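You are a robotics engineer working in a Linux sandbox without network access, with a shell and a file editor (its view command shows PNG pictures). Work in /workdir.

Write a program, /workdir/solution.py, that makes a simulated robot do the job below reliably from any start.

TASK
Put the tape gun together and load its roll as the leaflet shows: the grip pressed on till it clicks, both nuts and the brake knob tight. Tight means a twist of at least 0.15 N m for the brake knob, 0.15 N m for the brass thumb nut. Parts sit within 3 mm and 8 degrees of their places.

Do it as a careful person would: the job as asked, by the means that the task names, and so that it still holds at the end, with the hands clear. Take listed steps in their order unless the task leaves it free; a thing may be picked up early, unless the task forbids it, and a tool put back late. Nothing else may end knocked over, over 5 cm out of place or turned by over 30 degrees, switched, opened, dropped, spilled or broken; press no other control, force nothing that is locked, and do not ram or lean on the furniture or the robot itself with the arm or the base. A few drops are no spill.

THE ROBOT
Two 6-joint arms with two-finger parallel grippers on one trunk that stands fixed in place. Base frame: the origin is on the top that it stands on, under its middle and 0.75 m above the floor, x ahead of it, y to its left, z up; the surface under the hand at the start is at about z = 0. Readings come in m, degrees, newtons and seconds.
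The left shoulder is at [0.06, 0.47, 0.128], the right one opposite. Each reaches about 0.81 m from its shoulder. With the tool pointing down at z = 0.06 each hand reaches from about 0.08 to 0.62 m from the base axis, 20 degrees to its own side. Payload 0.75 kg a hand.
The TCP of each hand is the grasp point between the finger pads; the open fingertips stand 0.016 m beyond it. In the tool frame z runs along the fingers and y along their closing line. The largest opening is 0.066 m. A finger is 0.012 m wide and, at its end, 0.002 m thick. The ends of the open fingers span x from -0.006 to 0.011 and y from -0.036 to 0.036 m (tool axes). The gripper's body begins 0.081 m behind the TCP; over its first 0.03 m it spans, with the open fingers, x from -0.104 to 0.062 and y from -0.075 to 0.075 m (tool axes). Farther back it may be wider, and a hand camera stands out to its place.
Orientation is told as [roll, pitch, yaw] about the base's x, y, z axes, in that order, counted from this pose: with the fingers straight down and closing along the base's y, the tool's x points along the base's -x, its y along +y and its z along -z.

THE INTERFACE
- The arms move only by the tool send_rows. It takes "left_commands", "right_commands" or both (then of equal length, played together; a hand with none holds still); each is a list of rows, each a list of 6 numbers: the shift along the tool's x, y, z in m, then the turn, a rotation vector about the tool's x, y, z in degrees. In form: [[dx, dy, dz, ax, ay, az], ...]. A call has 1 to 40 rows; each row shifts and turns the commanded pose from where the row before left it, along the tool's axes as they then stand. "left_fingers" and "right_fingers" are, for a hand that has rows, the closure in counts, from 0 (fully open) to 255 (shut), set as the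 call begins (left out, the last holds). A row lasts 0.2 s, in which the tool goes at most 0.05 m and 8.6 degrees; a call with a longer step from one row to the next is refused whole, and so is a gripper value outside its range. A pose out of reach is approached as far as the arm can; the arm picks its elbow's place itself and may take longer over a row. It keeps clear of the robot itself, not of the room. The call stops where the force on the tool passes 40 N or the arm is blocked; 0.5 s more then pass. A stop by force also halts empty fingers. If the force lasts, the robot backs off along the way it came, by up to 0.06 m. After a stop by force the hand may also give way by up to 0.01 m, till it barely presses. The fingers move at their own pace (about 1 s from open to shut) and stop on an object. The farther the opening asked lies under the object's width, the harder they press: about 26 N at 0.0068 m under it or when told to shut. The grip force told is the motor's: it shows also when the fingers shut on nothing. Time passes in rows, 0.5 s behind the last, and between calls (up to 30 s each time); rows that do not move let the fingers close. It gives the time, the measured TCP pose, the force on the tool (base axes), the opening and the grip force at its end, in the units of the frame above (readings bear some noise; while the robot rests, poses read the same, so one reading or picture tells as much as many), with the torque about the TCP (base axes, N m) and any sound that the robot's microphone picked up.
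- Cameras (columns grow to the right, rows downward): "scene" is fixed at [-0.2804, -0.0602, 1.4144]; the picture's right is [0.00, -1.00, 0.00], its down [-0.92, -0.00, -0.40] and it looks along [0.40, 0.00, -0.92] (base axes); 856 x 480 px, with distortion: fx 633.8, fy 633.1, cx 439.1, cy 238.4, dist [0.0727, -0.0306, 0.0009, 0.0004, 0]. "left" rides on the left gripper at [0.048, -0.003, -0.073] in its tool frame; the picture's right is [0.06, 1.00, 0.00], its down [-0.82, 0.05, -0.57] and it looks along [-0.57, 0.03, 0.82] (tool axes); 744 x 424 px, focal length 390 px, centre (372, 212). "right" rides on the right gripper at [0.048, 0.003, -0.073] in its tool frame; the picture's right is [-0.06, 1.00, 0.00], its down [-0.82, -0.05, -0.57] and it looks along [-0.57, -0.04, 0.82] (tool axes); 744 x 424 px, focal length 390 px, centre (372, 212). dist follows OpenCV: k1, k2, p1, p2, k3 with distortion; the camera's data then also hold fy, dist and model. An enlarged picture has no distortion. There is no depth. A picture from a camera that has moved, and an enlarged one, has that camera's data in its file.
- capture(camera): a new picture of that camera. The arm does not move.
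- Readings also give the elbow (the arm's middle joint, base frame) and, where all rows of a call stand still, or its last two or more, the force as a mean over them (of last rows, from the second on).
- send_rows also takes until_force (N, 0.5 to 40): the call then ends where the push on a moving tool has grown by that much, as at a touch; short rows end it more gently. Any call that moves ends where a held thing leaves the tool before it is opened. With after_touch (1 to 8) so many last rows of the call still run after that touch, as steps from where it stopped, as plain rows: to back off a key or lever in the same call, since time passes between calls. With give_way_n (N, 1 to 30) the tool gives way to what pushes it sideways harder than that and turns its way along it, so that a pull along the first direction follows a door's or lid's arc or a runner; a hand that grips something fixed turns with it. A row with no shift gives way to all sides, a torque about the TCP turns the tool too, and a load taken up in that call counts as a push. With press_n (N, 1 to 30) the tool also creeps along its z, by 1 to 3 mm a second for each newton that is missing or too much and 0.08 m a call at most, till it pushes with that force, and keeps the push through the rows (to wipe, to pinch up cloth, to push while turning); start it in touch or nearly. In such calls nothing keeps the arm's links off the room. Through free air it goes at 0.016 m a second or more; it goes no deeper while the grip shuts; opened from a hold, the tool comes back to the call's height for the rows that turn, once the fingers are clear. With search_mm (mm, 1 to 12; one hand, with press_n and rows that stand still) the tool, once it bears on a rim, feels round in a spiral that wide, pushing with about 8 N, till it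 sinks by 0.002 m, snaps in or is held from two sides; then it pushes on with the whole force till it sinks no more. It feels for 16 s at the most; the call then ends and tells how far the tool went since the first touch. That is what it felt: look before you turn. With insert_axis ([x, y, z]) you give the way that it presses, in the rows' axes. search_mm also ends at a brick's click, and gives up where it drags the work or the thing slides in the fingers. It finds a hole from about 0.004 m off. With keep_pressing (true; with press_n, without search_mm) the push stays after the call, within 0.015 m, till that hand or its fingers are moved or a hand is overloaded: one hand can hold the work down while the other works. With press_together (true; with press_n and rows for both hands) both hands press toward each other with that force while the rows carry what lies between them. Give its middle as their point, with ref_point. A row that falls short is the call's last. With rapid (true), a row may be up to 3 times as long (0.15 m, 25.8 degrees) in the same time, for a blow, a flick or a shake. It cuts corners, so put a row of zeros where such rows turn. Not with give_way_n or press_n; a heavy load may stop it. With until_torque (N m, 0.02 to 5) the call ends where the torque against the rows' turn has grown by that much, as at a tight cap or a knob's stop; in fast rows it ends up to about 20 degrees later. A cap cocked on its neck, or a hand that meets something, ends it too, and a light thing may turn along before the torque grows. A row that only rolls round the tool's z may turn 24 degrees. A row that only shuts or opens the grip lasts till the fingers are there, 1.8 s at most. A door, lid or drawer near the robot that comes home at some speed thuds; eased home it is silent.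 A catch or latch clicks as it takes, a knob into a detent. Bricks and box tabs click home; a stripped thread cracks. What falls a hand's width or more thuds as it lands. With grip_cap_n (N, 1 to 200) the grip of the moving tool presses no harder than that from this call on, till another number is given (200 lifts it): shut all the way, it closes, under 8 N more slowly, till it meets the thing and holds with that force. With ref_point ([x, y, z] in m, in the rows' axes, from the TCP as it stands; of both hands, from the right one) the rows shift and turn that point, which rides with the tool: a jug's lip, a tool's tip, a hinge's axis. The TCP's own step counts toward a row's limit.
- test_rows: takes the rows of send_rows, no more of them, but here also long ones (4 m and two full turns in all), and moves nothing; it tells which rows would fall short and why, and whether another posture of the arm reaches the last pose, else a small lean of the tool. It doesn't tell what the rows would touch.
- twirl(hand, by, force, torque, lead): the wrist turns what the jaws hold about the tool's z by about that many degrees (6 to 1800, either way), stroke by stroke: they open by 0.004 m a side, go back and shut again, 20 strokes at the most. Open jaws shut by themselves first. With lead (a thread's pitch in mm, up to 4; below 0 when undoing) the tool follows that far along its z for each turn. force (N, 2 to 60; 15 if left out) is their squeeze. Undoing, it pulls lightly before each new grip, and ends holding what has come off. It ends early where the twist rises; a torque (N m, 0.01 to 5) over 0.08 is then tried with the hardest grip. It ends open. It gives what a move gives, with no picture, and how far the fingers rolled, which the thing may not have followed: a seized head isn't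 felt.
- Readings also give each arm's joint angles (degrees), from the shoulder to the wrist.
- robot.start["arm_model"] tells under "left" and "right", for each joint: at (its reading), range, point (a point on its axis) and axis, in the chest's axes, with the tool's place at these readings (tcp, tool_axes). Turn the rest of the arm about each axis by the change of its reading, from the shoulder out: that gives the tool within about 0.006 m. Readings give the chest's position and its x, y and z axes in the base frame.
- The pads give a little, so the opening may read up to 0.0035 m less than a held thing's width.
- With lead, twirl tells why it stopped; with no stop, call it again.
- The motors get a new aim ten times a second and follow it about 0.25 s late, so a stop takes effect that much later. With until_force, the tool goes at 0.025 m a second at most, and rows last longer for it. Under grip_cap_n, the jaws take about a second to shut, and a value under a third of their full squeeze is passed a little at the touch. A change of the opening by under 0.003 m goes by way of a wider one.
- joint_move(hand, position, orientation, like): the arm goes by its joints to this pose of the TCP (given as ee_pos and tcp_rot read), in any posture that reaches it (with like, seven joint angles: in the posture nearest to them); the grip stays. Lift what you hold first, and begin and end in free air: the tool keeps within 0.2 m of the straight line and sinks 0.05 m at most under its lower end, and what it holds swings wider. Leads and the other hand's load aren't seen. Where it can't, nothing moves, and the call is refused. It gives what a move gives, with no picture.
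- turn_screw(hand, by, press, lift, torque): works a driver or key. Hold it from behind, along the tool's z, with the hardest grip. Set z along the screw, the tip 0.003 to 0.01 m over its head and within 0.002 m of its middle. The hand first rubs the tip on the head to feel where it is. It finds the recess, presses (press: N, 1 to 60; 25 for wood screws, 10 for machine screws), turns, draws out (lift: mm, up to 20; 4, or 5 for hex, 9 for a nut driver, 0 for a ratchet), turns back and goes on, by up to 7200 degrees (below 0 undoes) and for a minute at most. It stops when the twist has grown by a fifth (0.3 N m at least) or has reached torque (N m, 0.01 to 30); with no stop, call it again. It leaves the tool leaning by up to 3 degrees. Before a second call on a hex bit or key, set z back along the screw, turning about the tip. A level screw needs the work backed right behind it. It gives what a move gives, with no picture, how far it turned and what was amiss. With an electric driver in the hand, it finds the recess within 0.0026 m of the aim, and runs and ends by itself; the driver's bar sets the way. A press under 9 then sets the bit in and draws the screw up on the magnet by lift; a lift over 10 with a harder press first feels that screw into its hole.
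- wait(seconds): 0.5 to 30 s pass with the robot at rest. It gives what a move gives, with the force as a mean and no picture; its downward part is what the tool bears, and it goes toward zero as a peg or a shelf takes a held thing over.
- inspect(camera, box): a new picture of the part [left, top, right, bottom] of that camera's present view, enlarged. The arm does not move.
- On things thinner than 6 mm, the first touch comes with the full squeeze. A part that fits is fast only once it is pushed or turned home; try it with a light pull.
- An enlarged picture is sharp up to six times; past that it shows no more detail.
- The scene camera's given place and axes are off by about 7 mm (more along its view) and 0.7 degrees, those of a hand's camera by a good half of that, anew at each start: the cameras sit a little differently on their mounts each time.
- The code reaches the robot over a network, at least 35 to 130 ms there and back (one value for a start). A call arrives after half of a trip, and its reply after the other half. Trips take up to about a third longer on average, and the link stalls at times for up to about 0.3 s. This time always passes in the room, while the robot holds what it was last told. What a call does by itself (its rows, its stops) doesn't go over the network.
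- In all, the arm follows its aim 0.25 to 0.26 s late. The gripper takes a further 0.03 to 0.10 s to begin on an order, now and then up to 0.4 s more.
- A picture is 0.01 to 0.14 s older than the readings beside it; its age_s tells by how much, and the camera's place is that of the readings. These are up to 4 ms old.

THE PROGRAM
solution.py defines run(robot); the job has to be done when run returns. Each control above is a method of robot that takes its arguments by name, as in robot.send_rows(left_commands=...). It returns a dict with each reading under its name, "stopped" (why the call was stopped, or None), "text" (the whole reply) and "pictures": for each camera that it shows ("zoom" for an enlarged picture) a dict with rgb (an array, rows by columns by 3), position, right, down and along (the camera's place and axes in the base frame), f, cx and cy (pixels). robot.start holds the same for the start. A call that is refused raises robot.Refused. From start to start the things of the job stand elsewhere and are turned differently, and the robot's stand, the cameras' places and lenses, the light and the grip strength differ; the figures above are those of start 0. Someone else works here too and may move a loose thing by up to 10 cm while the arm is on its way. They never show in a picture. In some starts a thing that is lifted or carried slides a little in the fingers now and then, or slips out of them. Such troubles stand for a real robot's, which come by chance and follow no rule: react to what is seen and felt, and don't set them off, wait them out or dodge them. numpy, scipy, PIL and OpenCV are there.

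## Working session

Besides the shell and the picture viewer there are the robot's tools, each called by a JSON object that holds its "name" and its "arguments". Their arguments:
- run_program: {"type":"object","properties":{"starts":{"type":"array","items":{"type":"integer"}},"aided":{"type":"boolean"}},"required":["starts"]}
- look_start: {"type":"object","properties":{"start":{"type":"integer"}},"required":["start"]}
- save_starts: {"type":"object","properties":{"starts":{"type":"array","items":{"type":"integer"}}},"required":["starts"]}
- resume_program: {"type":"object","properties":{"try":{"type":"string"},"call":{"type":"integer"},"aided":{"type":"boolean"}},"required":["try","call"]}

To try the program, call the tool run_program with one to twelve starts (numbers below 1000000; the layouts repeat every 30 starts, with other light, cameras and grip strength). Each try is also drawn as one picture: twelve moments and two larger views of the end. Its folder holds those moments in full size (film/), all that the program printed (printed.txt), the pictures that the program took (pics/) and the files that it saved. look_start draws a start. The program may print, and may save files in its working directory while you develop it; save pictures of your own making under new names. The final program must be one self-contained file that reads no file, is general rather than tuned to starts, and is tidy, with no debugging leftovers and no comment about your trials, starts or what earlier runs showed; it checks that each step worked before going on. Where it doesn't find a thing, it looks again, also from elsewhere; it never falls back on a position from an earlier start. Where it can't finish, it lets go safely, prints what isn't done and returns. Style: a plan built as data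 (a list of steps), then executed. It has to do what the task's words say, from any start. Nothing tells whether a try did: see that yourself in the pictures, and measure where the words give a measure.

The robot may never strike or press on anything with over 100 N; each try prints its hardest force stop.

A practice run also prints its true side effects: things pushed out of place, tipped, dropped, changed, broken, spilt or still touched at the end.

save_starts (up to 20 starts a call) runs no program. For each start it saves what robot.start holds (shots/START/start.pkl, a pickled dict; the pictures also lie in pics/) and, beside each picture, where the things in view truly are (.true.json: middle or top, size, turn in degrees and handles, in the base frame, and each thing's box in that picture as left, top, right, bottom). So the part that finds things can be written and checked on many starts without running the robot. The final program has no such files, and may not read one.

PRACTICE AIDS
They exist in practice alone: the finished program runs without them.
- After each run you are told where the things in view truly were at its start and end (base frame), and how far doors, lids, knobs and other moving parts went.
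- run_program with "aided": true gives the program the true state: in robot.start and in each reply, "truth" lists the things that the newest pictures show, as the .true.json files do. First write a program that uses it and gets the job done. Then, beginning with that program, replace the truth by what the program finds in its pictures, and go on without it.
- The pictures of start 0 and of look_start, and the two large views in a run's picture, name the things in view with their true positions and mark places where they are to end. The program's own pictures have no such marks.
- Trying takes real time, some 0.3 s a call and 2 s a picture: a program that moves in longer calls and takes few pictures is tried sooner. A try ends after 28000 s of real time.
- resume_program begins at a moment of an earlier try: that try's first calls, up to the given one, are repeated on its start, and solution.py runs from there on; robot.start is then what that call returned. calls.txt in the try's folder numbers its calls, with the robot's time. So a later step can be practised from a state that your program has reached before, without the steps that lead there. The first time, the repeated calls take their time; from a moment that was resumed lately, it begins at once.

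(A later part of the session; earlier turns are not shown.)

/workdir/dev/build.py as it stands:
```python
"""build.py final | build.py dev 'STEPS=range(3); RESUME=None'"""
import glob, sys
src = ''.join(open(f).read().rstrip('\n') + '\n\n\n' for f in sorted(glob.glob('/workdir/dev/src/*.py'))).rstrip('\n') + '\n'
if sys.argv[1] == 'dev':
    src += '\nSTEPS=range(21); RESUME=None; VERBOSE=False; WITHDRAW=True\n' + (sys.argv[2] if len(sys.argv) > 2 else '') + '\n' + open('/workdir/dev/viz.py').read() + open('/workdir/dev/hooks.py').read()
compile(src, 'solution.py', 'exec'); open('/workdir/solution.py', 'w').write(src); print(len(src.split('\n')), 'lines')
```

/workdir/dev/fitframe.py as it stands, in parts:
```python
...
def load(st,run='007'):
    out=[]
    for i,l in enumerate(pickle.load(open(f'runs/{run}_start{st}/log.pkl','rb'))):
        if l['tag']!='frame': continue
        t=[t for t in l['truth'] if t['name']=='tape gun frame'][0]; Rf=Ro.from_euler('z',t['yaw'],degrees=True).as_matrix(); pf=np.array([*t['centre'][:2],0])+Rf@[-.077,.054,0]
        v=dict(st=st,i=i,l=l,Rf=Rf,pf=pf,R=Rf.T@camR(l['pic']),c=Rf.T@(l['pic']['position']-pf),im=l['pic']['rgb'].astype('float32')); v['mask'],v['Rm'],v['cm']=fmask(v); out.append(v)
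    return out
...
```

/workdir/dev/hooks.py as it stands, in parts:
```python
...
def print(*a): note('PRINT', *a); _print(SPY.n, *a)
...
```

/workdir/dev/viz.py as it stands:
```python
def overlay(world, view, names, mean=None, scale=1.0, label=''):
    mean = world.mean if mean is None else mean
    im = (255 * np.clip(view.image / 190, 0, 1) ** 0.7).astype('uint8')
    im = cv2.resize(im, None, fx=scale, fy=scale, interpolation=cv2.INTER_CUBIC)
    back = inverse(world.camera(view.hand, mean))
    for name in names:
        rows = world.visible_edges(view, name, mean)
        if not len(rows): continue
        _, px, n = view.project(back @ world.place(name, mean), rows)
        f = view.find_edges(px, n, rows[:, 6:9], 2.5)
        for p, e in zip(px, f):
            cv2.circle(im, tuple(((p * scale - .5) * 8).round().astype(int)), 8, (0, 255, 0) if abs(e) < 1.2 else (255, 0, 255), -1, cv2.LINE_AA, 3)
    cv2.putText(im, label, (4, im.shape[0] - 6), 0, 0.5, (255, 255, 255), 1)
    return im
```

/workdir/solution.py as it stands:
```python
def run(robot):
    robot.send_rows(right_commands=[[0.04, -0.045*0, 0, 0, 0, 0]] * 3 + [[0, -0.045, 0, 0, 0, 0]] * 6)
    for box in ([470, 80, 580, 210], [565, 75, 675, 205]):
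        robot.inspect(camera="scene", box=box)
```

```bash
cd /workdir; python3 dev/build.py dev && python3 -m pyflakes solution.py 2>/dev/null | head
```

```text
1634 lines
```

{"name": "run_program", "arguments": {"starts": [1,5,15,24], "aided": true}}

```text
start 1: the program crashed; ended at 0 s after 0 calls; force stops 0; side effects: none; picture: runs/016_start1/film.png
truly, at the start (base frame, m): tape gun frame middle [0.311, 0.014, 0.048], turned -87.0 degrees; green brake washer middle [0.37, 0.206, 0.018], turned -88.0 degrees; orange roll hub middle [0.245, 0.212, 0.035], turned -88.0 degrees; brown tape roll middle [0.353, 0.331, 0.032], turned -88.0 degrees; white retaining disc middle [0.235, 0.342, 0.013], turned -88.0 degrees; brake spring middle [0.2, -0.34, 0.014], turned -90.0 degrees; black press roller middle [0.373, -0.19, 0.034], turned -90.0 degrees; white guide roller middle [0.373, -0.245, 0.034], turned -90.0 degrees; yellow tape wiper middle [0.365, -0.334, 0.034], turned -90.0 degrees; blue side bar middle [0.299, -0.21, 0.019], turned -90.0 degrees; brake knob middle [0.198, -0.287, 0.016], turned -90.0 degrees; brass thumb nut middle [0.2, -0.18, 0.015], turned -90.0 degrees; brass thumb nut middle [0.2, -0.23, 0.015], turned -90.0 degrees; red grip shell middle [0.259, -0.317, 0.016], turned -90.0 degrees; roller board middle [0.285, -0.265, 0.011], turned -90.0 degrees; tape gun leaflet middle [0.526, -0.344, 0.133], turned -88.0 degrees
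truly, at the end (base frame, m): tape gun frame middle [0.311, 0.014, 0.048], turned -87.0 degrees; green brake washer middle [0.37, 0.206, 0.018], turned -88.0 degrees; orange roll hub middle [0.245, 0.212, 0.035], turned -88.0 degrees; brown tape roll middle [0.353, 0.331, 0.032], turned -88.0 degrees; white retaining disc middle [0.235, 0.342, 0.013], turned -88.0 degrees; brake spring middle [0.2, -0.34, 0.014], turned -90.0 degrees; black press roller middle [0.373, -0.19, 0.034], turned -90.0 degrees; white guide roller middle [0.373, -0.245, 0.034], turned -90.0 degrees; yellow tape wiper middle [0.365, -0.334, 0.034], turned -90.0 degrees; blue side bar middle [0.299, -0.21, 0.019], turned -90.0 degrees; brake knob middle [0.198, -0.287, 0.016], turned -90.0 degrees; brass thumb nut middle [0.2, -0.18, 0.015], turned -90.0 degrees; brass thumb nut middle [0.2, -0.23, 0.015], turned -90.0 degrees; red grip shell middle [0.259, -0.317, 0.016], turned -90.0 degrees; roller board middle [0.285, -0.265, 0.011], turned -90.0 degrees; tape gun leaflet middle [0.526, -0.344, 0.133], turned -88.0 degrees
Traceback (most recent call last):
  File "solution.py", line 1627, in run
    dump(job, k); note('STEP', k, step.title)
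                  ~~~~^^^^^^^^^^^^^^^^^^^^^^^
  File "solution.py", line 1558, in note
    def note(*a): print(re.sub(r'(?<=\S)  +', ' ', ' '.join(map(str, [SPY.n, '%.0fs' % SPY.t, *a]))).replace('[ ', '[').replace(' ]', ']').replace("'", ''), file=SPY.log)
                  ~~~~~^^^^^^^^^^^^^^^^^^^^^^^^^^^^^^^^^^^^^^^^^^^^^^^^^^^^^^^^^^^^^^^^^^^^^^^^^^^^^^^^^^^^^^^^^^^^^^^^^^^^^^^^^^^^^^^^^^^^^^^^^^^^^^^^^^^^^^^^^^^^^^^^^^^
TypeError: print() got an unexpected keyword argument 'file'

During handling of the above exception, another exception occurred:

Traceback (most recent call last):
  File "solution.py", line 1633, in run
    note(traceback.format_exc()); _print(traceback.format_exc()[-700:])
    ~~~~^^^^^^^^^^^^^^^^^^^^^^^^
  File "solution.py", line 1558, in note
    def note(*a): print(re.sub(r'(?<=\S)  +', ' ', ' '.join(map(str, [SPY.n, '%.0fs' % SPY.t, *a]))).replace('[ ', '[').replace(' ]', ']').replace("'", ''), file=SPY.log)
                  ~~~~~^^^^^^^^^^^^^^^^^^^^^^^^^^^^^^^^^^^^^^^^^^^^^^^^^^^^^^^^^^^^^^^^^^^^^^^^^^^^^^^^^^^^^^^^^^^^^^^^^^^^^^^^^^^^^^^^^^^^^^^^^^^^^^^^^^^^^^^^^^^^^^^^^^^
TypeError: print() got an unexpected keyword argument 'file'

start 5: the program crashed; ended at 0 s after 0 calls; force stops 0; side effects: none; picture: runs/016_start5/film.png
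truly, at the start (base frame, m): tape gun frame middle [0.245, -0.006, 0.048], turned -96.0 degrees; green brake washer middle [0.341, 0.202, 0.018], turned -97.0 degrees; orange roll hub middle [0.218, 0.227, 0.035], turned -97.0 degrees; brown tape roll middle [0.343, 0.328, 0.032], turned -97.0 degrees; white retaining disc middle [0.228, 0.357, 0.013], turned -97.0 degrees; brake spring middle [0.202, -0.342, 0.014], turned -86.0 degrees; black press roller middle [0.363, -0.179, 0.034], turned -86.0 degrees; white guide roller middle [0.367, -0.234, 0.034], turned -86.0 degrees; yellow tape wiper middle [0.366, -0.324, 0.034], turned -86.0 degrees; blue side bar middle [0.291, -0.205, 0.019], turned -86.0 degrees; brake knob middle [0.196, -0.289, 0.016], turned -86.0 degrees; brass thumb nut middle [0.19, -0.183, 0.015], turned -86.0 degrees; brass thumb nut middle [0.194, -0.232, 0.015], turned -86.0 degrees; red grip shell middle [0.259, -0.315, 0.016], turned -86.0 degrees; roller board middle [0.281, -0.261, 0.011], turned -86.0 degrees; tape gun leaflet middle [0.56, -0.264, 0.133], turned -86.0 degrees
truly, at the end (base frame, m): tape gun frame middle [0.245, -0.006, 0.048], turned -96.0 degrees; green brake washer middle [0.341, 0.202, 0.018], turned -97.0 degrees; orange roll hub middle [0.218, 0.227, 0.035], turned -97.0 degrees; brown tape roll middle [0.343, 0.328, 0.032], turned -97.0 degrees; white retaining disc middle [0.228, 0.357, 0.013], turned -97.0 degrees; brake spring middle [0.202, -0.342, 0.014], turned -86.0 degrees; black press roller middle [0.363, -0.179, 0.034], turned -86.0 degrees; white guide roller middle [0.367, -0.234, 0.034], turned -86.0 degrees; yellow tape wiper middle [0.366, -0.324, 0.034], turned -86.0 degrees; blue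 side bar middle [0.291, -0.205, 0.019], turned -86.0 degrees; brake knob middle [0.196, -0.289, 0.016], turned -86.0 degrees; brass thumb nut middle [0.19, -0.183, 0.015], turned -86.0 degrees; brass thumb nut middle [0.194, -0.232, 0.015], turned -86.0 degrees; red grip shell middle [0.259, -0.315, 0.016], turned -86.0 degrees; roller board middle [0.281, -0.261, 0.011], turned -86.0 degrees; tape gun leaflet middle [0.56, -0.264, 0.133], turned -86.0 degrees
Traceback (most recent call last):
  File "solution.py", line 1627, in run
    dump(job, k); note('STEP', k, step.title)
                  ~~~~^^^^^^^^^^^^^^^^^^^^^^^
  File "solution.py", line 1558, in note
    def note(*a): print(re.sub(r'(?<=\S)  +', ' ', ' '.join(map(str, [SPY.n, '%.0fs' % SPY.t, *a]))).replace('[ ', '[').replace(' ]', ']').replace("'", ''), file=SPY.log)
                  ~~~~~^^^^^^^^^^^^^^^^^^^^^^^^^^^^^^^^^^^^^^^^^^^^^^^^^^^^^^^^^^^^^^^^^^^^^^^^^^^^^^^^^^^^^^^^^^^^^^^^^^^^^^^^^^^^^^^^^^^^^^^^^^^^^^^^^^^^^^^^^^^^^^^^^^^
TypeError: print() got an unexpected keyword argument 'file'

During handling of the above exception, another exception occurred:

Traceback (most recent call last):
  File "solution.py", line 1633, in run
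    note(traceback.format_exc()); _print(traceback.format_exc()[-700:])
    ~~~~^^^^^^^^^^^^^^^^^^^^^^^^
  File "solution.py", line 1558, in note
    def note(*a): print(re.sub(r'(?<=\S)  +', ' ', ' '.join(map(str, [SPY.n, '%.0fs' % SPY.t, *a]))).replace('[ ', '[').replace(' ]', ']').replace("'", ''), file=SPY.log)
                  ~~~~~^^^^^^^^^^^^^^^^^^^^^^^^^^^^^^^^^^^^^^^^^^^^^^^^^^^^^^^^^^^^^^^^^^^^^^^^^^^^^^^^^^^^^^^^^^^^^^^^^^^^^^^^^^^^^^^^^^^^^^^^^^^^^^^^^^^^^^^^^^^^^^^^^^^
TypeError: print() got an unexpected keyword argument 'file'

start 15: the program crashed; ended at 0 s after 0 calls; force stops 0; side effects: none; picture: runs/016_start15/film.png
truly, at the start (base frame, m): tape gun frame middle [0.29, -0.022, 0.048], turned -90.0 degrees; green brake washer middle [0.363, 0.205, 0.018], turned -100.0 degrees; orange roll hub middle [0.242, 0.237, 0.035], turned -100.0 degrees; brown tape roll middle [0.372, 0.331, 0.032], turned -100.0 degrees; white retaining disc middle [0.259, 0.366, 0.013], turned -100.0 degrees; brake spring middle [0.181, -0.337, 0.014], turned -93.0 degrees; black press roller middle [0.362, -0.196, 0.034], turned -93.0 degrees; white guide roller middle [0.359, -0.251, 0.034], turned -93.0 degrees; yellow tape wiper middle [0.346, -0.34, 0.034], turned -93.0 degrees; blue side bar middle [0.287, -0.213, 0.019], turned -93.0 degrees; brake knob middle [0.182, -0.284, 0.016], turned -93.0 degrees; brass thumb nut middle [0.189, -0.177, 0.015], turned -93.0 degrees; brass thumb nut middle [0.187, -0.227, 0.015], turned -93.0 degrees; red grip shell middle [0.241, -0.317, 0.016], turned -93.0 degrees; roller board middle [0.27, -0.267, 0.011], turned -93.0 degrees; gashed adapter box lid middle [0.586, 0.049, 0.048],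 turned to -0.0 degrees (shut 0.0, open 170.0)
truly, at the end (base frame, m): tape gun frame middle [0.29, -0.022, 0.048], turned -90.0 degrees; green brake washer middle [0.363, 0.205, 0.018], turned -100.0 degrees; orange roll hub middle [0.242, 0.237, 0.035], turned -100.0 degrees; brown tape roll middle [0.372, 0.331, 0.032], turned -100.0 degrees; white retaining disc middle [0.259, 0.366, 0.013], turned -100.0 degrees; brake spring middle [0.181, -0.337, 0.014], turned -93.0 degrees; black press roller middle [0.362, -0.196, 0.034], turned -93.0 degrees; white guide roller middle [0.359, -0.251, 0.034], turned -93.0 degrees; yellow tape wiper middle [0.346, -0.34, 0.034], turned -93.0 degrees; blue side bar middle [0.287, -0.213, 0.019], turned -93.0 degrees; brake knob middle [0.182, -0.284, 0.016], turned -93.0 degrees; brass thumb nut middle [0.189, -0.177, 0.015], turned -93.0 degrees; brass thumb nut middle [0.187, -0.227, 0.015], turned -93.0 degrees; red grip shell middle [0.241, -0.317, 0.016], turned -93.0 degrees; roller board middle [0.27, -0.267, 0.011], turned -93.0 degrees; gashed adapter box lid middle [0.586, 0.049, 0.048], turned to -0.0 degrees (shut 0.0, open 170.0)
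truly, parts that move: gashed adapter box lid turns from 0 (shut) to 170 (open) degrees: -0 at the start, -0 to -0 on the way, -0 at the end
Traceback (most recent call last):
  File "solution.py", line 1627, in run
    dump(job, k); note('STEP', k, step.title)
                  ~~~~^^^^^^^^^^^^^^^^^^^^^^^
  File "solution.py", line 1558, in note
    def note(*a): print(re.sub(r'(?<=\S)  +', ' ', ' '.join(map(str, [SPY.n, '%.0fs' % SPY.t, *a]))).replace('[ ', '[').replace(' ]', ']').replace("'", ''), file=SPY.log)
                  ~~~~~^^^^^^^^^^^^^^^^^^^^^^^^^^^^^^^^^^^^^^^^^^^^^^^^^^^^^^^^^^^^^^^^^^^^^^^^^^^^^^^^^^^^^^^^^^^^^^^^^^^^^^^^^^^^^^^^^^^^^^^^^^^^^^^^^^^^^^^^^^^^^^^^^^^
TypeError: print() got an unexpected keyword argument 'file'

During handling of the above exception, another exception occurred:

Traceback (most recent call last):
  File "solution.py", line 1633, in run
    note(traceback.format_exc()); _print(traceback.format_exc()[-700:])
    ~~~~^^^^^^^^^^^^^^^^^^^^^^^^
  File "solution.py", line 1558, in note
    def note(*a): print(re.sub(r'(?<=\S)  +', ' ', ' '.join(map(str, [SPY.n, '%.0fs' % SPY.t, *a]))).replace('[ ', '[').replace(' ]', ']').replace("'", ''), file=SPY.log)
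                  ~~~~~^^^^^^^^^^^^^^^^^^^^^^^^^^^^^^^^^^^^^^^^^^^^^^^^^^^^^^^^^^^^^^^^^^^^^^^^^^^^^^^^^^^^^^^^^^^^^^^^^^^^^^^^^^^^^^^^^^^^^^^^^^^^^^^^^^^^^^^^^^^^^^^^^^^
TypeError: print() got an unexpected keyword argument 'file'

start 24: the program crashed; ended at 0 s after 0 calls; force stops 0; side effects: none; picture: runs/016_start24/film.png
truly, at the start (base frame, m): tape gun frame middle [0.297, 0.02, 0.048], turned -100.0 degrees; green brake washer middle [0.325, 0.208, 0.018], turned -93.0 degrees; orange roll hub middle [0.201, 0.224, 0.035], turned -93.0 degrees; brown tape roll middle [0.318, 0.334, 0.032], turned -93.0 degrees; white retaining disc middle [0.201, 0.354, 0.013], turned -93.0 degrees; brake spring middle [0.2, -0.336, 0.014], turned -91.0 degrees; black press roller middle [0.375, -0.189, 0.034], turned -91.0 degrees; white guide roller middle [0.374, -0.244, 0.034], turned -91.0 degrees; yellow tape wiper middle [0.365, -0.333, 0.034], turned -91.0 degrees; blue side bar middle [0.301, -0.208, 0.019], turned -91.0 degrees; brake knob middle [0.199, -0.283, 0.016], turned -91.0 degrees; brass thumb nut middle [0.203, -0.176, 0.015], turned -91.0 degrees; brass thumb nut middle [0.202, -0.226, 0.015], turned -91.0 degrees; red grip shell middle [0.259, -0.314, 0.016], turned -91.0 degrees; roller board middle [0.286, -0.262, 0.011], turned -91.0 degrees; gashed adapter box lid middle [0.586, 0.049, 0.048], turned to -0.0 degrees (shut 0.0, open 170.0)
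truly, at the end (base frame, m): tape gun frame middle [0.297, 0.02, 0.048], turned -100.0 degrees; green brake washer middle [0.325, 0.208, 0.018], turned -93.0 degrees; orange roll hub middle [0.201, 0.224, 0.035], turned -93.0 degrees; brown tape roll middle [0.318, 0.334, 0.032], turned -93.0 degrees; white retaining disc middle [0.201, 0.354, 0.013], turned -93.0 degrees; brake spring middle [0.2, -0.336, 0.014], turned -91.0 degrees; black press roller middle [0.375, -0.189, 0.034], turned -91.0 degrees; white guide roller middle [0.374, -0.244, 0.034], turned -91.0 degrees; yellow tape wiper middle [0.365, -0.333, 0.034], turned -91.0 degrees; blue side bar middle [0.301, -0.208, 0.019], turned -91.0 degrees; brake knob middle [0.199, -0.283, 0.016], turned -91.0 degrees; brass thumb nut middle [0.203, -0.176, 0.015], turned -91.0 degrees; brass thumb nut middle [0.202, -0.226, 0.015], turned -91.0 degrees; red grip shell middle [0.259, -0.314, 0.016], turned -91.0 degrees; roller board middle [0.286, -0.262, 0.011], turned -91.0 degrees; gashed adapter box lid middle [0.586, 0.049, 0.048], turned to -0.0 degrees (shut 0.0, open 170.0)
truly, parts that move: gashed adapter box lid turns from 0 (shut) to 170 (open) degrees: -0 at the start, -0 to -0 on the way, -0 at the end
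Traceback (most recent call last):
  File "solution.py", line 1627, in run
    dump(job, k); note('STEP', k, step.title)
                  ~~~~^^^^^^^^^^^^^^^^^^^^^^^
  File "solution.py", line 1558, in note
    def note(*a): print(re.sub(r'(?<=\S)  +', ' ', ' '.join(map(str, [SPY.n, '%.0fs' % SPY.t, *a]))).replace('[ ', '[').replace(' ]', ']').replace("'", ''), file=SPY.log)
                  ~~~~~^^^^^^^^^^^^^^^^^^^^^^^^^^^^^^^^^^^^^^^^^^^^^^^^^^^^^^^^^^^^^^^^^^^^^^^^^^^^^^^^^^^^^^^^^^^^^^^^^^^^^^^^^^^^^^^^^^^^^^^^^^^^^^^^^^^^^^^^^^^^^^^^^^^
TypeError: print() got an unexpected keyword argument 'file'

During handling of the above exception, another exception occurred:

Traceback (most recent call last):
  File "solution.py", line 1633, in run
    note(traceback.format_exc()); _print(traceback.format_exc()[-700:])
    ~~~~^^^^^^^^^^^^^^^^^^^^^^^^
  File "solution.py", line 1558, in note
    def note(*a): print(re.sub(r'(?<=\S)  +', ' ', ' '.join(map(str, [SPY.n, '%.0fs' % SPY.t, *a]))).replace('[ ', '[').replace(' ]', ']').replace("'", ''), file=SPY.log)
                  ~~~~~^^^^^^^^^^^^^^^^^^^^^^^^^^^^^^^^^^^^^^^^^^^^^^^^^^^^^^^^^^^^^^^^^^^^^^^^^^^^^^^^^^^^^^^^^^^^^^^^^^^^^^^^^^^^^^^^^^^^^^^^^^^^^^^^^^^^^^^^^^^^^^^^^^^
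TypeError: print() got an unexpected keyword argument 'file'
```

```bash
cd /workdir; rm -rf runs/016_*; sed -i 's/^def note(\*a): print(/def note(*a): _print(/' dev/hooks.py; python3 dev/build.py dev && python3 - <<'E'
import runpy, pickle, os
os.makedirs('/tmp/mock',exist_ok=True); os.chdir('/tmp/mock')
m=runpy.run_path('/workdir/solution.py')
class R:
    start=pickle.load(open('/workdir/shots/1/start.pkl','rb'))
    class Refused(Exception): pass
    def send_rows(s,**k): return s.start
    joint_move=capture=wait=send_rows
m['run'](R()); print(open('log.txt').read()[:1500])
E
```

```text
1634 lines
84 press the grip on: the grip is nowhere to be seen
138 press the grip on: the grip is nowhere to be seen
192 press the grip on: the grip is nowhere to be seen
246 press the grip on: the grip is nowhere to be seen
300 press the grip on: the grip is nowhere to be seen
354 press the grip on: the grip is nowhere to be seen
354 GAVE UP at 4 press the grip on
0 0s STEP 0 measure the right arms errors
2 0s travel left [220. 360. 240.] yaw -0 floor 51 miss [-60.3 284.9 -47.7]
4 0s travel right [187.9 -6.5 224.4] yaw 0 floor 51 miss [-122.2 165.8 -53.5]
5 0s track right fits 1 right 0.96/77
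5 0s discover right frame True 0.89/130 [385.3 93.4 0.] 
6 0s travel right [233.6 5.2 146.3] yaw 25 floor 101 miss [-73.8 169.1 -131.4]
7 0s track right fits 1 right 0.96/77
7 0s track right fits 2 frame 0.89/130
7 0s frame in None [385.6 93.9 0.] tiltxy [0. 0.] yaw -91.3 
8 0s travel right [294.6 35.8 146.2] yaw -25 floor 101 miss [-16.6 199.3 -135.4]
9 0s track right fits 1 right 0.96/77
9 0s track right fits 2 frame 0.90/131
9 0s frame in None [385.8 94.1 0.] tiltxy [0. 0.] yaw -91.3 
10 0s travel right [301.1 87.7 152.5] yaw -71 floor 101 miss [-8. 251.4 -128.]
11 0s track right fits 1 right 0.96/77
11 0s track right fits 2 frame 0.89/130
11 0s frame in None [385.8 94.2 0.] tiltxy [0. 0.] yaw -91.3 
12 0s travel right [269.3 66.3 125.] yaw -30 floor 101 miss [-38.7 229.8 -153.5]
13 0s track right fits 1 right 0.96/77
13 0s track right fits 2 frame 0.89/130
13 0s frame in None [385.9 94.3 0.] tiltxy [0. 0.] yaw -91.3 
14 0s travel right [282.9 19.9 125.] yaw 16 floor 101 miss [-26.4 182.8 -153.7]
15 0s track right fits 1 right 0.96/77
15 0s track right fits 2 frame 0.89/130
15 0s frame in None [385.9 94.4 0.] tiltxy [0. 0.] yaw -91.3 
15 0s STEP 1 look over the right side
16 0s travel right [234. -250.4 245.2] yaw -0 floor 53 miss [-77.6 -88. -
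```

{"name": "run_program", "arguments": {"starts": [1,5,15,24], "aided": true}}

```text
start 1: the program ran to its end; ended at 2086 s after 1319 calls; force stops 0; side effects: none; picture: runs/017_start1/film.png
truly, at the start (base frame, m): tape gun frame middle [0.311, 0.014, 0.048], turned -87.0 degrees; green brake washer middle [0.37, 0.206, 0.018], turned -88.0 degrees; orange roll hub middle [0.245, 0.212, 0.035], turned -88.0 degrees; brown tape roll middle [0.353, 0.331, 0.032], turned -88.0 degrees; white retaining disc middle [0.235, 0.342, 0.013], turned -88.0 degrees; brake spring middle [0.2, -0.34, 0.014], turned -90.0 degrees; black press roller middle [0.373, -0.19, 0.034], turned -90.0 degrees; white guide roller middle [0.373, -0.245, 0.034], turned -90.0 degrees; yellow tape wiper middle [0.365, -0.334, 0.034], turned -90.0 degrees; blue side bar middle [0.299, -0.21, 0.019], turned -90.0 degrees; brake knob middle [0.198, -0.287, 0.016], turned -90.0 degrees; brass thumb nut middle [0.2, -0.18, 0.015], turned -90.0 degrees; brass thumb nut middle [0.2, -0.23, 0.015], turned -90.0 degrees; red grip shell middle [0.259, -0.317, 0.016], turned -90.0 degrees; roller board middle [0.285, -0.265, 0.011], turned -90.0 degrees; tape gun leaflet middle [0.526, -0.344, 0.133], turned -88.0 degrees
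truly, at the end (base frame, m): tape gun frame middle [0.302, 0.028, 0.048], turned -87.0 degrees; brown tape roll middle [0.352, 0.107, 0.035], turned -94.0 degrees; white retaining disc middle [0.352, 0.107, 0.066], turned -86.0 degrees; black press roller middle [0.244, 0.062, 0.03], turned -12.0 degrees; white guide roller middle [0.284, 0.029, 0.03], turned -18.0 degrees; yellow tape wiper middle [0.239, 0.118, 0.03], turned -88.0 degrees; blue side bar middle [0.254, 0.067, 0.06], turned -88.0 degrees; brake knob middle [0.352, 0.107, 0.091], turned -118.0 degrees; brass thumb nut middle [0.224, 0.106, 0.069], turned -110.0 degrees; brass thumb nut middle [0.284, 0.029, 0.069], turned -110.0 degrees; red grip shell middle [0.363, -0.028, 0.024], turned -88.0 degrees; reel board middle [0.299, 0.282, 0.012], turned -89.0 degrees; roller board middle [0.278, -0.27, 0.011], turned -90.0 degrees; packing tape roll middle [0.33, 0.496, 0.024], turned -72.0 degrees; tape gun leaflet middle [0.526, -0.344, 0.133], turned -88.0 degrees; small flat box lid middle [0.513, 0.43, 0.034], turned to -0.0 degrees (shut 0.0, open 170.0)
truly, parts that move: gashed adapter box lid turns from 0 (shut) to 170 (open) degrees: -0 at the start, -0 to -0 on the way, -0 at the end; flat adapter box lid turns from 0 (shut) to 170 (open) degrees: -0 at the start, -0 to -0 on the way, -0 at the end; small flat box lid turns from 0 (shut) to 170 (open) degrees: -0 at the start, -0 to -0 on the way, -0 at the end
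846 put the brake spring on: the spring is not where it was
1056 tighten the brake knob: the knob is not down on its seat
1105 tighten the brake knob: the knob is not down on its seat
1157 tighten the brake knob: the knob is not down on its seat
1213 tighten the brake knob: the knob is not down on its seat
1257 tighten the brake knob: the knob is not down on its seat
1310 tighten the brake knob: the knob is not down on its seat
1310 GAVE UP at 19 tighten the brake knob

start 5: the program ran to its end; ended at 1627 s after 1029 calls; force stops 0; side effects: none; picture: runs/017_start5/film.png
truly, at the start (base frame, m): tape gun frame middle [0.245, -0.006, 0.048], turned -96.0 degrees; green brake washer middle [0.341, 0.202, 0.018], turned -97.0 degrees; orange roll hub middle [0.218, 0.227, 0.035], turned -97.0 degrees; brown tape roll middle [0.343, 0.328, 0.032], turned -97.0 degrees; white retaining disc middle [0.228, 0.357, 0.013], turned -97.0 degrees; brake spring middle [0.202, -0.342, 0.014], turned -86.0 degrees; black press roller middle [0.363, -0.179, 0.034], turned -86.0 degrees; white guide roller middle [0.367, -0.234, 0.034], turned -86.0 degrees; yellow tape wiper middle [0.366, -0.324, 0.034], turned -86.0 degrees; blue side bar middle [0.291, -0.205, 0.019], turned -86.0 degrees; brake knob middle [0.196, -0.289, 0.016], turned -86.0 degrees; brass thumb nut middle [0.19, -0.183, 0.015], turned -86.0 degrees; brass thumb nut middle [0.194, -0.232, 0.015], turned -86.0 degrees; red grip shell middle [0.259, -0.315, 0.016], turned -86.0 degrees; roller board middle [0.281, -0.261, 0.011], turned -86.0 degrees; tape gun leaflet middle [0.56, -0.264, 0.133], turned -86.0 degrees
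truly, at the end (base frame, m): tape gun frame middle [0.237, -0.003, 0.048], turned -94.0 degrees; brown tape roll middle [0.296, 0.07, 0.035], turned -86.0 degrees; white retaining disc middle [0.296, 0.071, 0.066], turned -83.0 degrees; brake spring middle [0.296, 0.07, 0.077], turned -77.0 degrees; black press roller middle [0.184, 0.038, 0.03], turned -105.0 degrees; white guide roller middle [0.219, 0.0, 0.03], turned -68.0 degrees; yellow tape wiper middle [0.184, 0.094, 0.03], turned -94.0 degrees; blue side bar middle [0.194, 0.042, 0.06], turned -94.0 degrees; brake knob middle [0.296, 0.07, 0.091], turned -118.0 degrees; brass thumb nut middle [0.169, 0.084, 0.069], turned -97.0 degrees; brass thumb nut middle [0.219, 0.0, 0.069], turned -98.0 degrees; red grip shell middle [0.292, -0.065, 0.024], turned -94.0 degrees; reel board middle [0.28, 0.29, 0.012], turned -97.0 degrees; roller board middle [0.275, -0.266, 0.011], turned -86.0 degrees; packing tape roll middle [0.391, 0.509, 0.024], turned -86.0 degrees; small flat box lid middle [0.513, 0.431, 0.034], turned to -0.0 degrees (shut 0.0, open 170.0)
truly, parts that move: flat adapter box lid turns from 0 (shut) to 170 (open) degrees: -0 at the start, -0 to -0 on the way, -0 at the end; small flat box lid turns from 0 (shut) to 170 (open) degrees: -0 at the start, -0 to -0 on the way, -0 at the end; gashed adapter box lid turns from 0 (shut) to 170 (open) degrees: -0 at the start, -0 to -0 on the way, -0 at the end
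1025 done, t 1620 first nut twist 0.09 first nut twist 0.26 second nut twist 0.23 knob twist 0.24

start 15: the program ran to its end; ended at 1926 s after 1243 calls; force stops 0; side effects: none; picture: runs/017_start15/film.png
truly, at the start (base frame, m): tape gun frame middle [0.29, -0.022, 0.048], turned -90.0 degrees; green brake washer middle [0.363, 0.205, 0.018], turned -100.0 degrees; orange roll hub middle [0.242, 0.237, 0.035], turned -100.0 degrees; brown tape roll middle [0.372, 0.331, 0.032], turned -100.0 degrees; white retaining disc middle [0.259, 0.366, 0.013], turned -100.0 degrees; brake spring middle [0.181, -0.337, 0.014], turned -93.0 degrees; black press roller middle [0.362, -0.196, 0.034], turned -93.0 degrees; white guide roller middle [0.359, -0.251, 0.034], turned -93.0 degrees; yellow tape wiper middle [0.346, -0.34, 0.034], turned -93.0 degrees; blue side bar middle [0.287, -0.213, 0.019], turned -93.0 degrees; brake knob middle [0.182, -0.284, 0.016], turned -93.0 degrees; brass thumb nut middle [0.189, -0.177, 0.015], turned -93.0 degrees; brass thumb nut middle [0.187, -0.227, 0.015], turned -93.0 degrees; red grip shell middle [0.241, -0.317, 0.016], turned -93.0 degrees; roller board middle [0.27, -0.267, 0.011], turned -93.0 degrees; gashed adapter box lid middle [0.586, 0.049, 0.048], turned to -0.0 degrees (shut 0.0, open 170.0)
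truly, at the end (base frame, m): tape gun frame middle [0.291, -0.018, 0.048], turned -91.0 degrees; brown tape roll middle [0.347, 0.057, 0.035], turned -56.0 degrees; white retaining disc middle [0.346, 0.058, 0.066], turned -102.0 degrees; black press roller middle [0.236, 0.019, 0.03], turned -19.0 degrees; white guide roller middle [0.274, -0.017, 0.03], turned -37.0 degrees; yellow tape wiper middle [0.233, 0.074, 0.03], turned -91.0 degrees; blue side bar middle [0.246, 0.023, 0.06], turned -90.0 degrees; brake knob middle [0.346, 0.058, 0.091], turned -116.0 degrees; brass thumb nut middle [0.218, 0.064, 0.069], turned -129.0 degrees; brass thumb nut middle [0.273, -0.016, 0.069], turned -114.0 degrees; red grip shell middle [0.35, -0.077, 0.024], turned -91.0 degrees; reel board middle [0.312, 0.291, 0.012], turned -100.0 degrees; roller board middle [0.265, -0.27, 0.011], turned -93.0 degrees; packing tape roll middle [0.343, 0.515, 0.024], turned -84.0 degrees; free end of the full spare tape roll middle [0.074, 0.69, 0.234], turned to 0.0 degrees (shut -10.0, open 178.0); small flat box lid middle [0.513, 0.431, 0.034], turned to -0.0 degrees (shut 0.0, open 170.0)
truly, parts that move: gashed adapter box lid turns from 0 (shut) to 170 (open) degrees: -0 at the start, -0 to -0 on the way, -0 at the end; flat adapter box lid turns from 0 (shut) to 170 (open) degrees: -0 at the start, -0 to -0 on the way, -0 at the end; free end of the full spare tape roll turns from -10 (shut) to 178 (open) degrees: 0 at the start, 0 to 0 on the way, 0 at the end; small flat box lid turns from 0 (shut) to 170 (open) degrees: -0 at the start, -0 to -0 on the way, -0 at the end
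996 tighten the brake knob: the knob is not down on its seat
1039 tighten the brake knob: the knob is not down on its seat
1082 tighten the brake knob: the knob is not down on its seat
1133 tighten the brake knob: the knob is not down on its seat
1183 tighten the brake knob: the knob is not down on its seat
1234 tighten the brake knob: the knob is not down on its seat
1234 GAVE UP at 19 tighten the brake knob

start 24: the program ran to its end; ended at 2202 s after 1412 calls; force stops 0; side effects: none; picture: runs/017_start24/film.png
truly, at the start (base frame, m): tape gun frame middle [0.297, 0.02, 0.048], turned -100.0 degrees; green brake washer middle [0.325, 0.208, 0.018], turned -93.0 degrees; orange roll hub middle [0.201, 0.224, 0.035], turned -93.0 degrees; brown tape roll middle [0.318, 0.334, 0.032], turned -93.0 degrees; white retaining disc middle [0.201, 0.354, 0.013], turned -93.0 degrees; brake spring middle [0.2, -0.336, 0.014], turned -91.0 degrees; black press roller middle [0.375, -0.189, 0.034], turned -91.0 degrees; white guide roller middle [0.374, -0.244, 0.034], turned -91.0 degrees; yellow tape wiper middle [0.365, -0.333, 0.034], turned -91.0 degrees; blue side bar middle [0.301, -0.208, 0.019], turned -91.0 degrees; brake knob middle [0.199, -0.283, 0.016], turned -91.0 degrees; brass thumb nut middle [0.203, -0.176, 0.015], turned -91.0 degrees; brass thumb nut middle [0.202, -0.226, 0.015], turned -91.0 degrees; red grip shell middle [0.259, -0.314, 0.016], turned -91.0 degrees; roller board middle [0.286, -0.262, 0.011], turned -91.0 degrees; gashed adapter box lid middle [0.586, 0.049, 0.048], turned to -0.0 degrees (shut 0.0, open 170.0)
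truly, at the end (base frame, m): tape gun frame middle [0.309, 0.023, 0.048], turned -99.0 degrees; brown tape roll middle [0.374, 0.09, 0.035], turned -132.0 degrees; white retaining disc middle [0.374, 0.091, 0.066], turned -146.0 degrees; black press roller middle [0.259, 0.067, 0.03], turned -27.0 degrees; white guide roller middle [0.292, 0.027, 0.03], turned -16.0 degrees; yellow tape wiper middle [0.265, 0.123, 0.03], turned -99.0 degrees; blue side bar middle [0.27, 0.071, 0.06], turned -99.0 degrees; brake knob middle [0.374, 0.091, 0.091], turned -128.0 degrees; brass thumb nut middle [0.248, 0.115, 0.069], turned -103.0 degrees; brass thumb nut middle [0.291, 0.027, 0.069], turned -101.0 degrees; red grip shell middle [0.358, -0.043, 0.024], turned -99.0 degrees; reel board middle [0.261, 0.29, 0.012], turned -93.0 degrees; roller board middle [0.283, -0.264, 0.011], turned -91.0 degrees; packing tape roll middle [0.313, 0.506, 0.024], turned -81.0 degrees; small flat box lid middle [0.513, 0.43, 0.034], turned to -0.0 degrees (shut 0.0, open 170.0); small flat box middle [0.517, 0.43, 0.017], turned -90.0 degrees
truly, parts that move: gashed adapter box lid turns from 0 (shut) to 170 (open) degrees: -0 at the start, -0 to -0 on the way, -0 at the end; flat adapter box lid turns from 0 (shut) to 170 (open) degrees: -0 at the start, -0 to -0 on the way, -0 at the end; small flat box lid turns from 0 (shut) to 170 (open) degrees: -0 at the start, -0 to -0 on the way, -0 at the end
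896 put the brake spring on: the spring is not where it was
914 put the brake spring on: the spring is not where it was
933 put the brake spring on: the spring is not where it was
1142 tighten the brake knob: the knob is not down on its seat
1191 tighten the brake knob: the knob is not down on its seat
1245 tighten the brake knob: the knob is not down on its seat
1301 tighten the brake knob: the knob is not down on its seat
1353 tighten the brake knob: the knob is not down on its seat
1403 tighten the brake knob: the knob is not down on its seat
1403 GAVE UP at 19 tighten the brake knob
```

```bash
cd /workdir; for s in 1 5 15 24; do echo "== $s"; grep "STEP\|LOWERED\|SNUG\| ! \|PRINT" runs/017_start$s/log.txt | sed 's/; the commanded pose is now the measured one//; s/stopped in row/row/; s/the torque grew by the amount asked/torque/' | awk '{ if ($3=="STEP") printf "\n%s %s S%s:", $1,$2,$4; else {$1="";$2=""; printf "%s |", $0} }' | sed 's/  */ /g; s/! send_rows//g; s/(left hand)://g; s/\[\]//g' | cut -c1-200 | tail -n +6; echo; done
```

```text
== 1
36 105s S4:  None [heard: snap] | LOWERED grip height -0.5 |
103 203s S5: LOWERED guide roller height -0.7 |
155 272s S6: LOWERED press roller height -0.8 |
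205 347s S7: LOWERED wiper height 20.8 |
286 460s S8: LOWERED side bar height 0.1 |
325 514s S9: LOWERED first nut height 7.0 |
361 564s S10:  row 15  torque [heard: pop] | SNUG first nut net 0.30 friction 0.03 |
457 752s S11: LOWERED second nut height 7.3 |
543 877s S12:  row 32  torque  | SNUG second nut net 0.25 friction 0.05 |
623 1046s S13: LOWERED washer height 1.9 |
665 1099s S14: LOWERED hub height 0.1 |
724 1182s S15: LOWERED roll height 2.2 |
772 1241s S16: LOWERED disc height -0.1 |
807 1286s S17: PRINT put the brake spring on: the spring is not where it was | LOWERED spring height -0.3 |
900 1413s S18: LOWERED knob height 10.2 |
970 1512s S19:  row 21  torque  | SNUG knob net 0.29 friction 0.05 | PRINT tighten the brake knob: the knob is not down on its seat |  row 2  torque  | SNUG knob net 0.29 friction 0.05 | PRINT tighten

== 5
32 83s S4:  None [heard: snap] | LOWERED grip height 4.4 |
70 138s S5: LOWERED guide roller height -0.8 |
118 201s S6: LOWERED press roller height -0.8 |
170 272s S7: LOWERED wiper height 0.3 |
244 371s S8: LOWERED side bar height -0.0 |
277 413s S9: LOWERED first nut height 7.1 |
315 465s S10:  row 14  torque  | SNUG first nut net 0.09 friction 0.03 | SNUG first nut net 0.26 friction 0.03 |
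426 673s S11: LOWERED second nut height 6.4 |
515 804s S12:  row 31  torque  | SNUG second nut net 0.23 friction 0.05 |
603 986s S13: LOWERED washer height -1.3 |
649 1044s S14: LOWERED hub height -0.2 |
703 1116s S15: LOWERED roll height 0.0 |
755 1185s S16: LOWERED disc height 0.1 |
795 1235s S17: LOWERED spring height 8.4 |
867 1342s S18: LOWERED knob height 10.0 |
935 1436s S19:  row 21  torque  | SNUG knob net 0.24 friction 0.02 |
1019 1608s S20: PRINT done, t 1620 first nut twist 0.09 first nut twist 0.26 second nut twist 0.23 knob twist 0.24 |

== 15
32 83s S4:  None [heard: snap] | LOWERED grip height 0.6 |
78 148s S5: LOWERED guide roller height -0.8 |
126 210s S6: LOWERED press roller height -0.9 |
167 260s S7: LOWERED wiper height 0.9 |
243 360s S8: LOWERED side bar height -0.1 |
286 421s S9: LOWERED first nut height 6.2 |
322 468s S10:  row 14  torque  | SNUG first nut net 0.26 friction 0.04 |
417 656s S11: LOWERED second nut height 5.6 |
470 726s S12:  row 17  torque  | SNUG second nut net 0.27 friction 0.04 |
565 907s S13: LOWERED washer height 2.5 |
623 990s S14: LOWERED hub height -0.3 |
683 1073s S15: LOWERED roll height 0.4 |
737 1144s S16: LOWERED disc height 21.9 |
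781 1209s S17: LOWERED spring height -1.3 |
849 1303s S18: LOWERED knob height 10.7 |
920 1396s S19:  row 21  torque  | SNUG knob net 0.23 friction 0.04 | PRINT tighten the brake knob: the knob is not down on its seat |  row 2  torque  | SNUG knob net 0.23 friction 0.05 | PRINT tighten

== 24
32 81s S4:  None [heard: snap] | LOWERED grip height -1.1 |
109 191s S5: LOWERED guide roller height -0.9 |
163 262s S6: LOWERED press roller height -0.5 |
242 375s S7: LOWERED wiper height 0.4 |
320 481s S8: LOWERED side bar height 0.2 |
387 572s S9: LOWERED first nut height 6.7 |
437 640s S10:  None [heard: pop] |  row 15  torque  | SNUG first nut net 0.23 friction 0.04 |
516 795s S11: LOWERED second nut height 6.8 |
580 881s S12:  row 32  torque  | SNUG second nut net 0.17 friction 0.03 | SNUG second nut net 0.23 friction 0.03 |
681 1091s S13: LOWERED washer height 1.6 |
734 1163s S14: LOWERED hub height -0.1 |
776 1216s S15: LOWERED roll height 0.3 |
823 1279s S16: LOWERED disc height -0.0 |
862 1332s S17: PRINT put the brake spring on: the spring is not where it was | PRINT put the brake spring on: the spring is not where it was | PRINT put the brake spring on: the spring is not where it
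986 1518s S18: LOWERED knob height 10.7 |
1055 1614s S19:  row 22  torque  | SNUG knob net 0.24 friction 0.04 | PRINT tighten the brake knob: the knob is not down on its seat |  row 2  torque  | SNUG knob net 0.33 friction 0.05 | PRINT tighte
```

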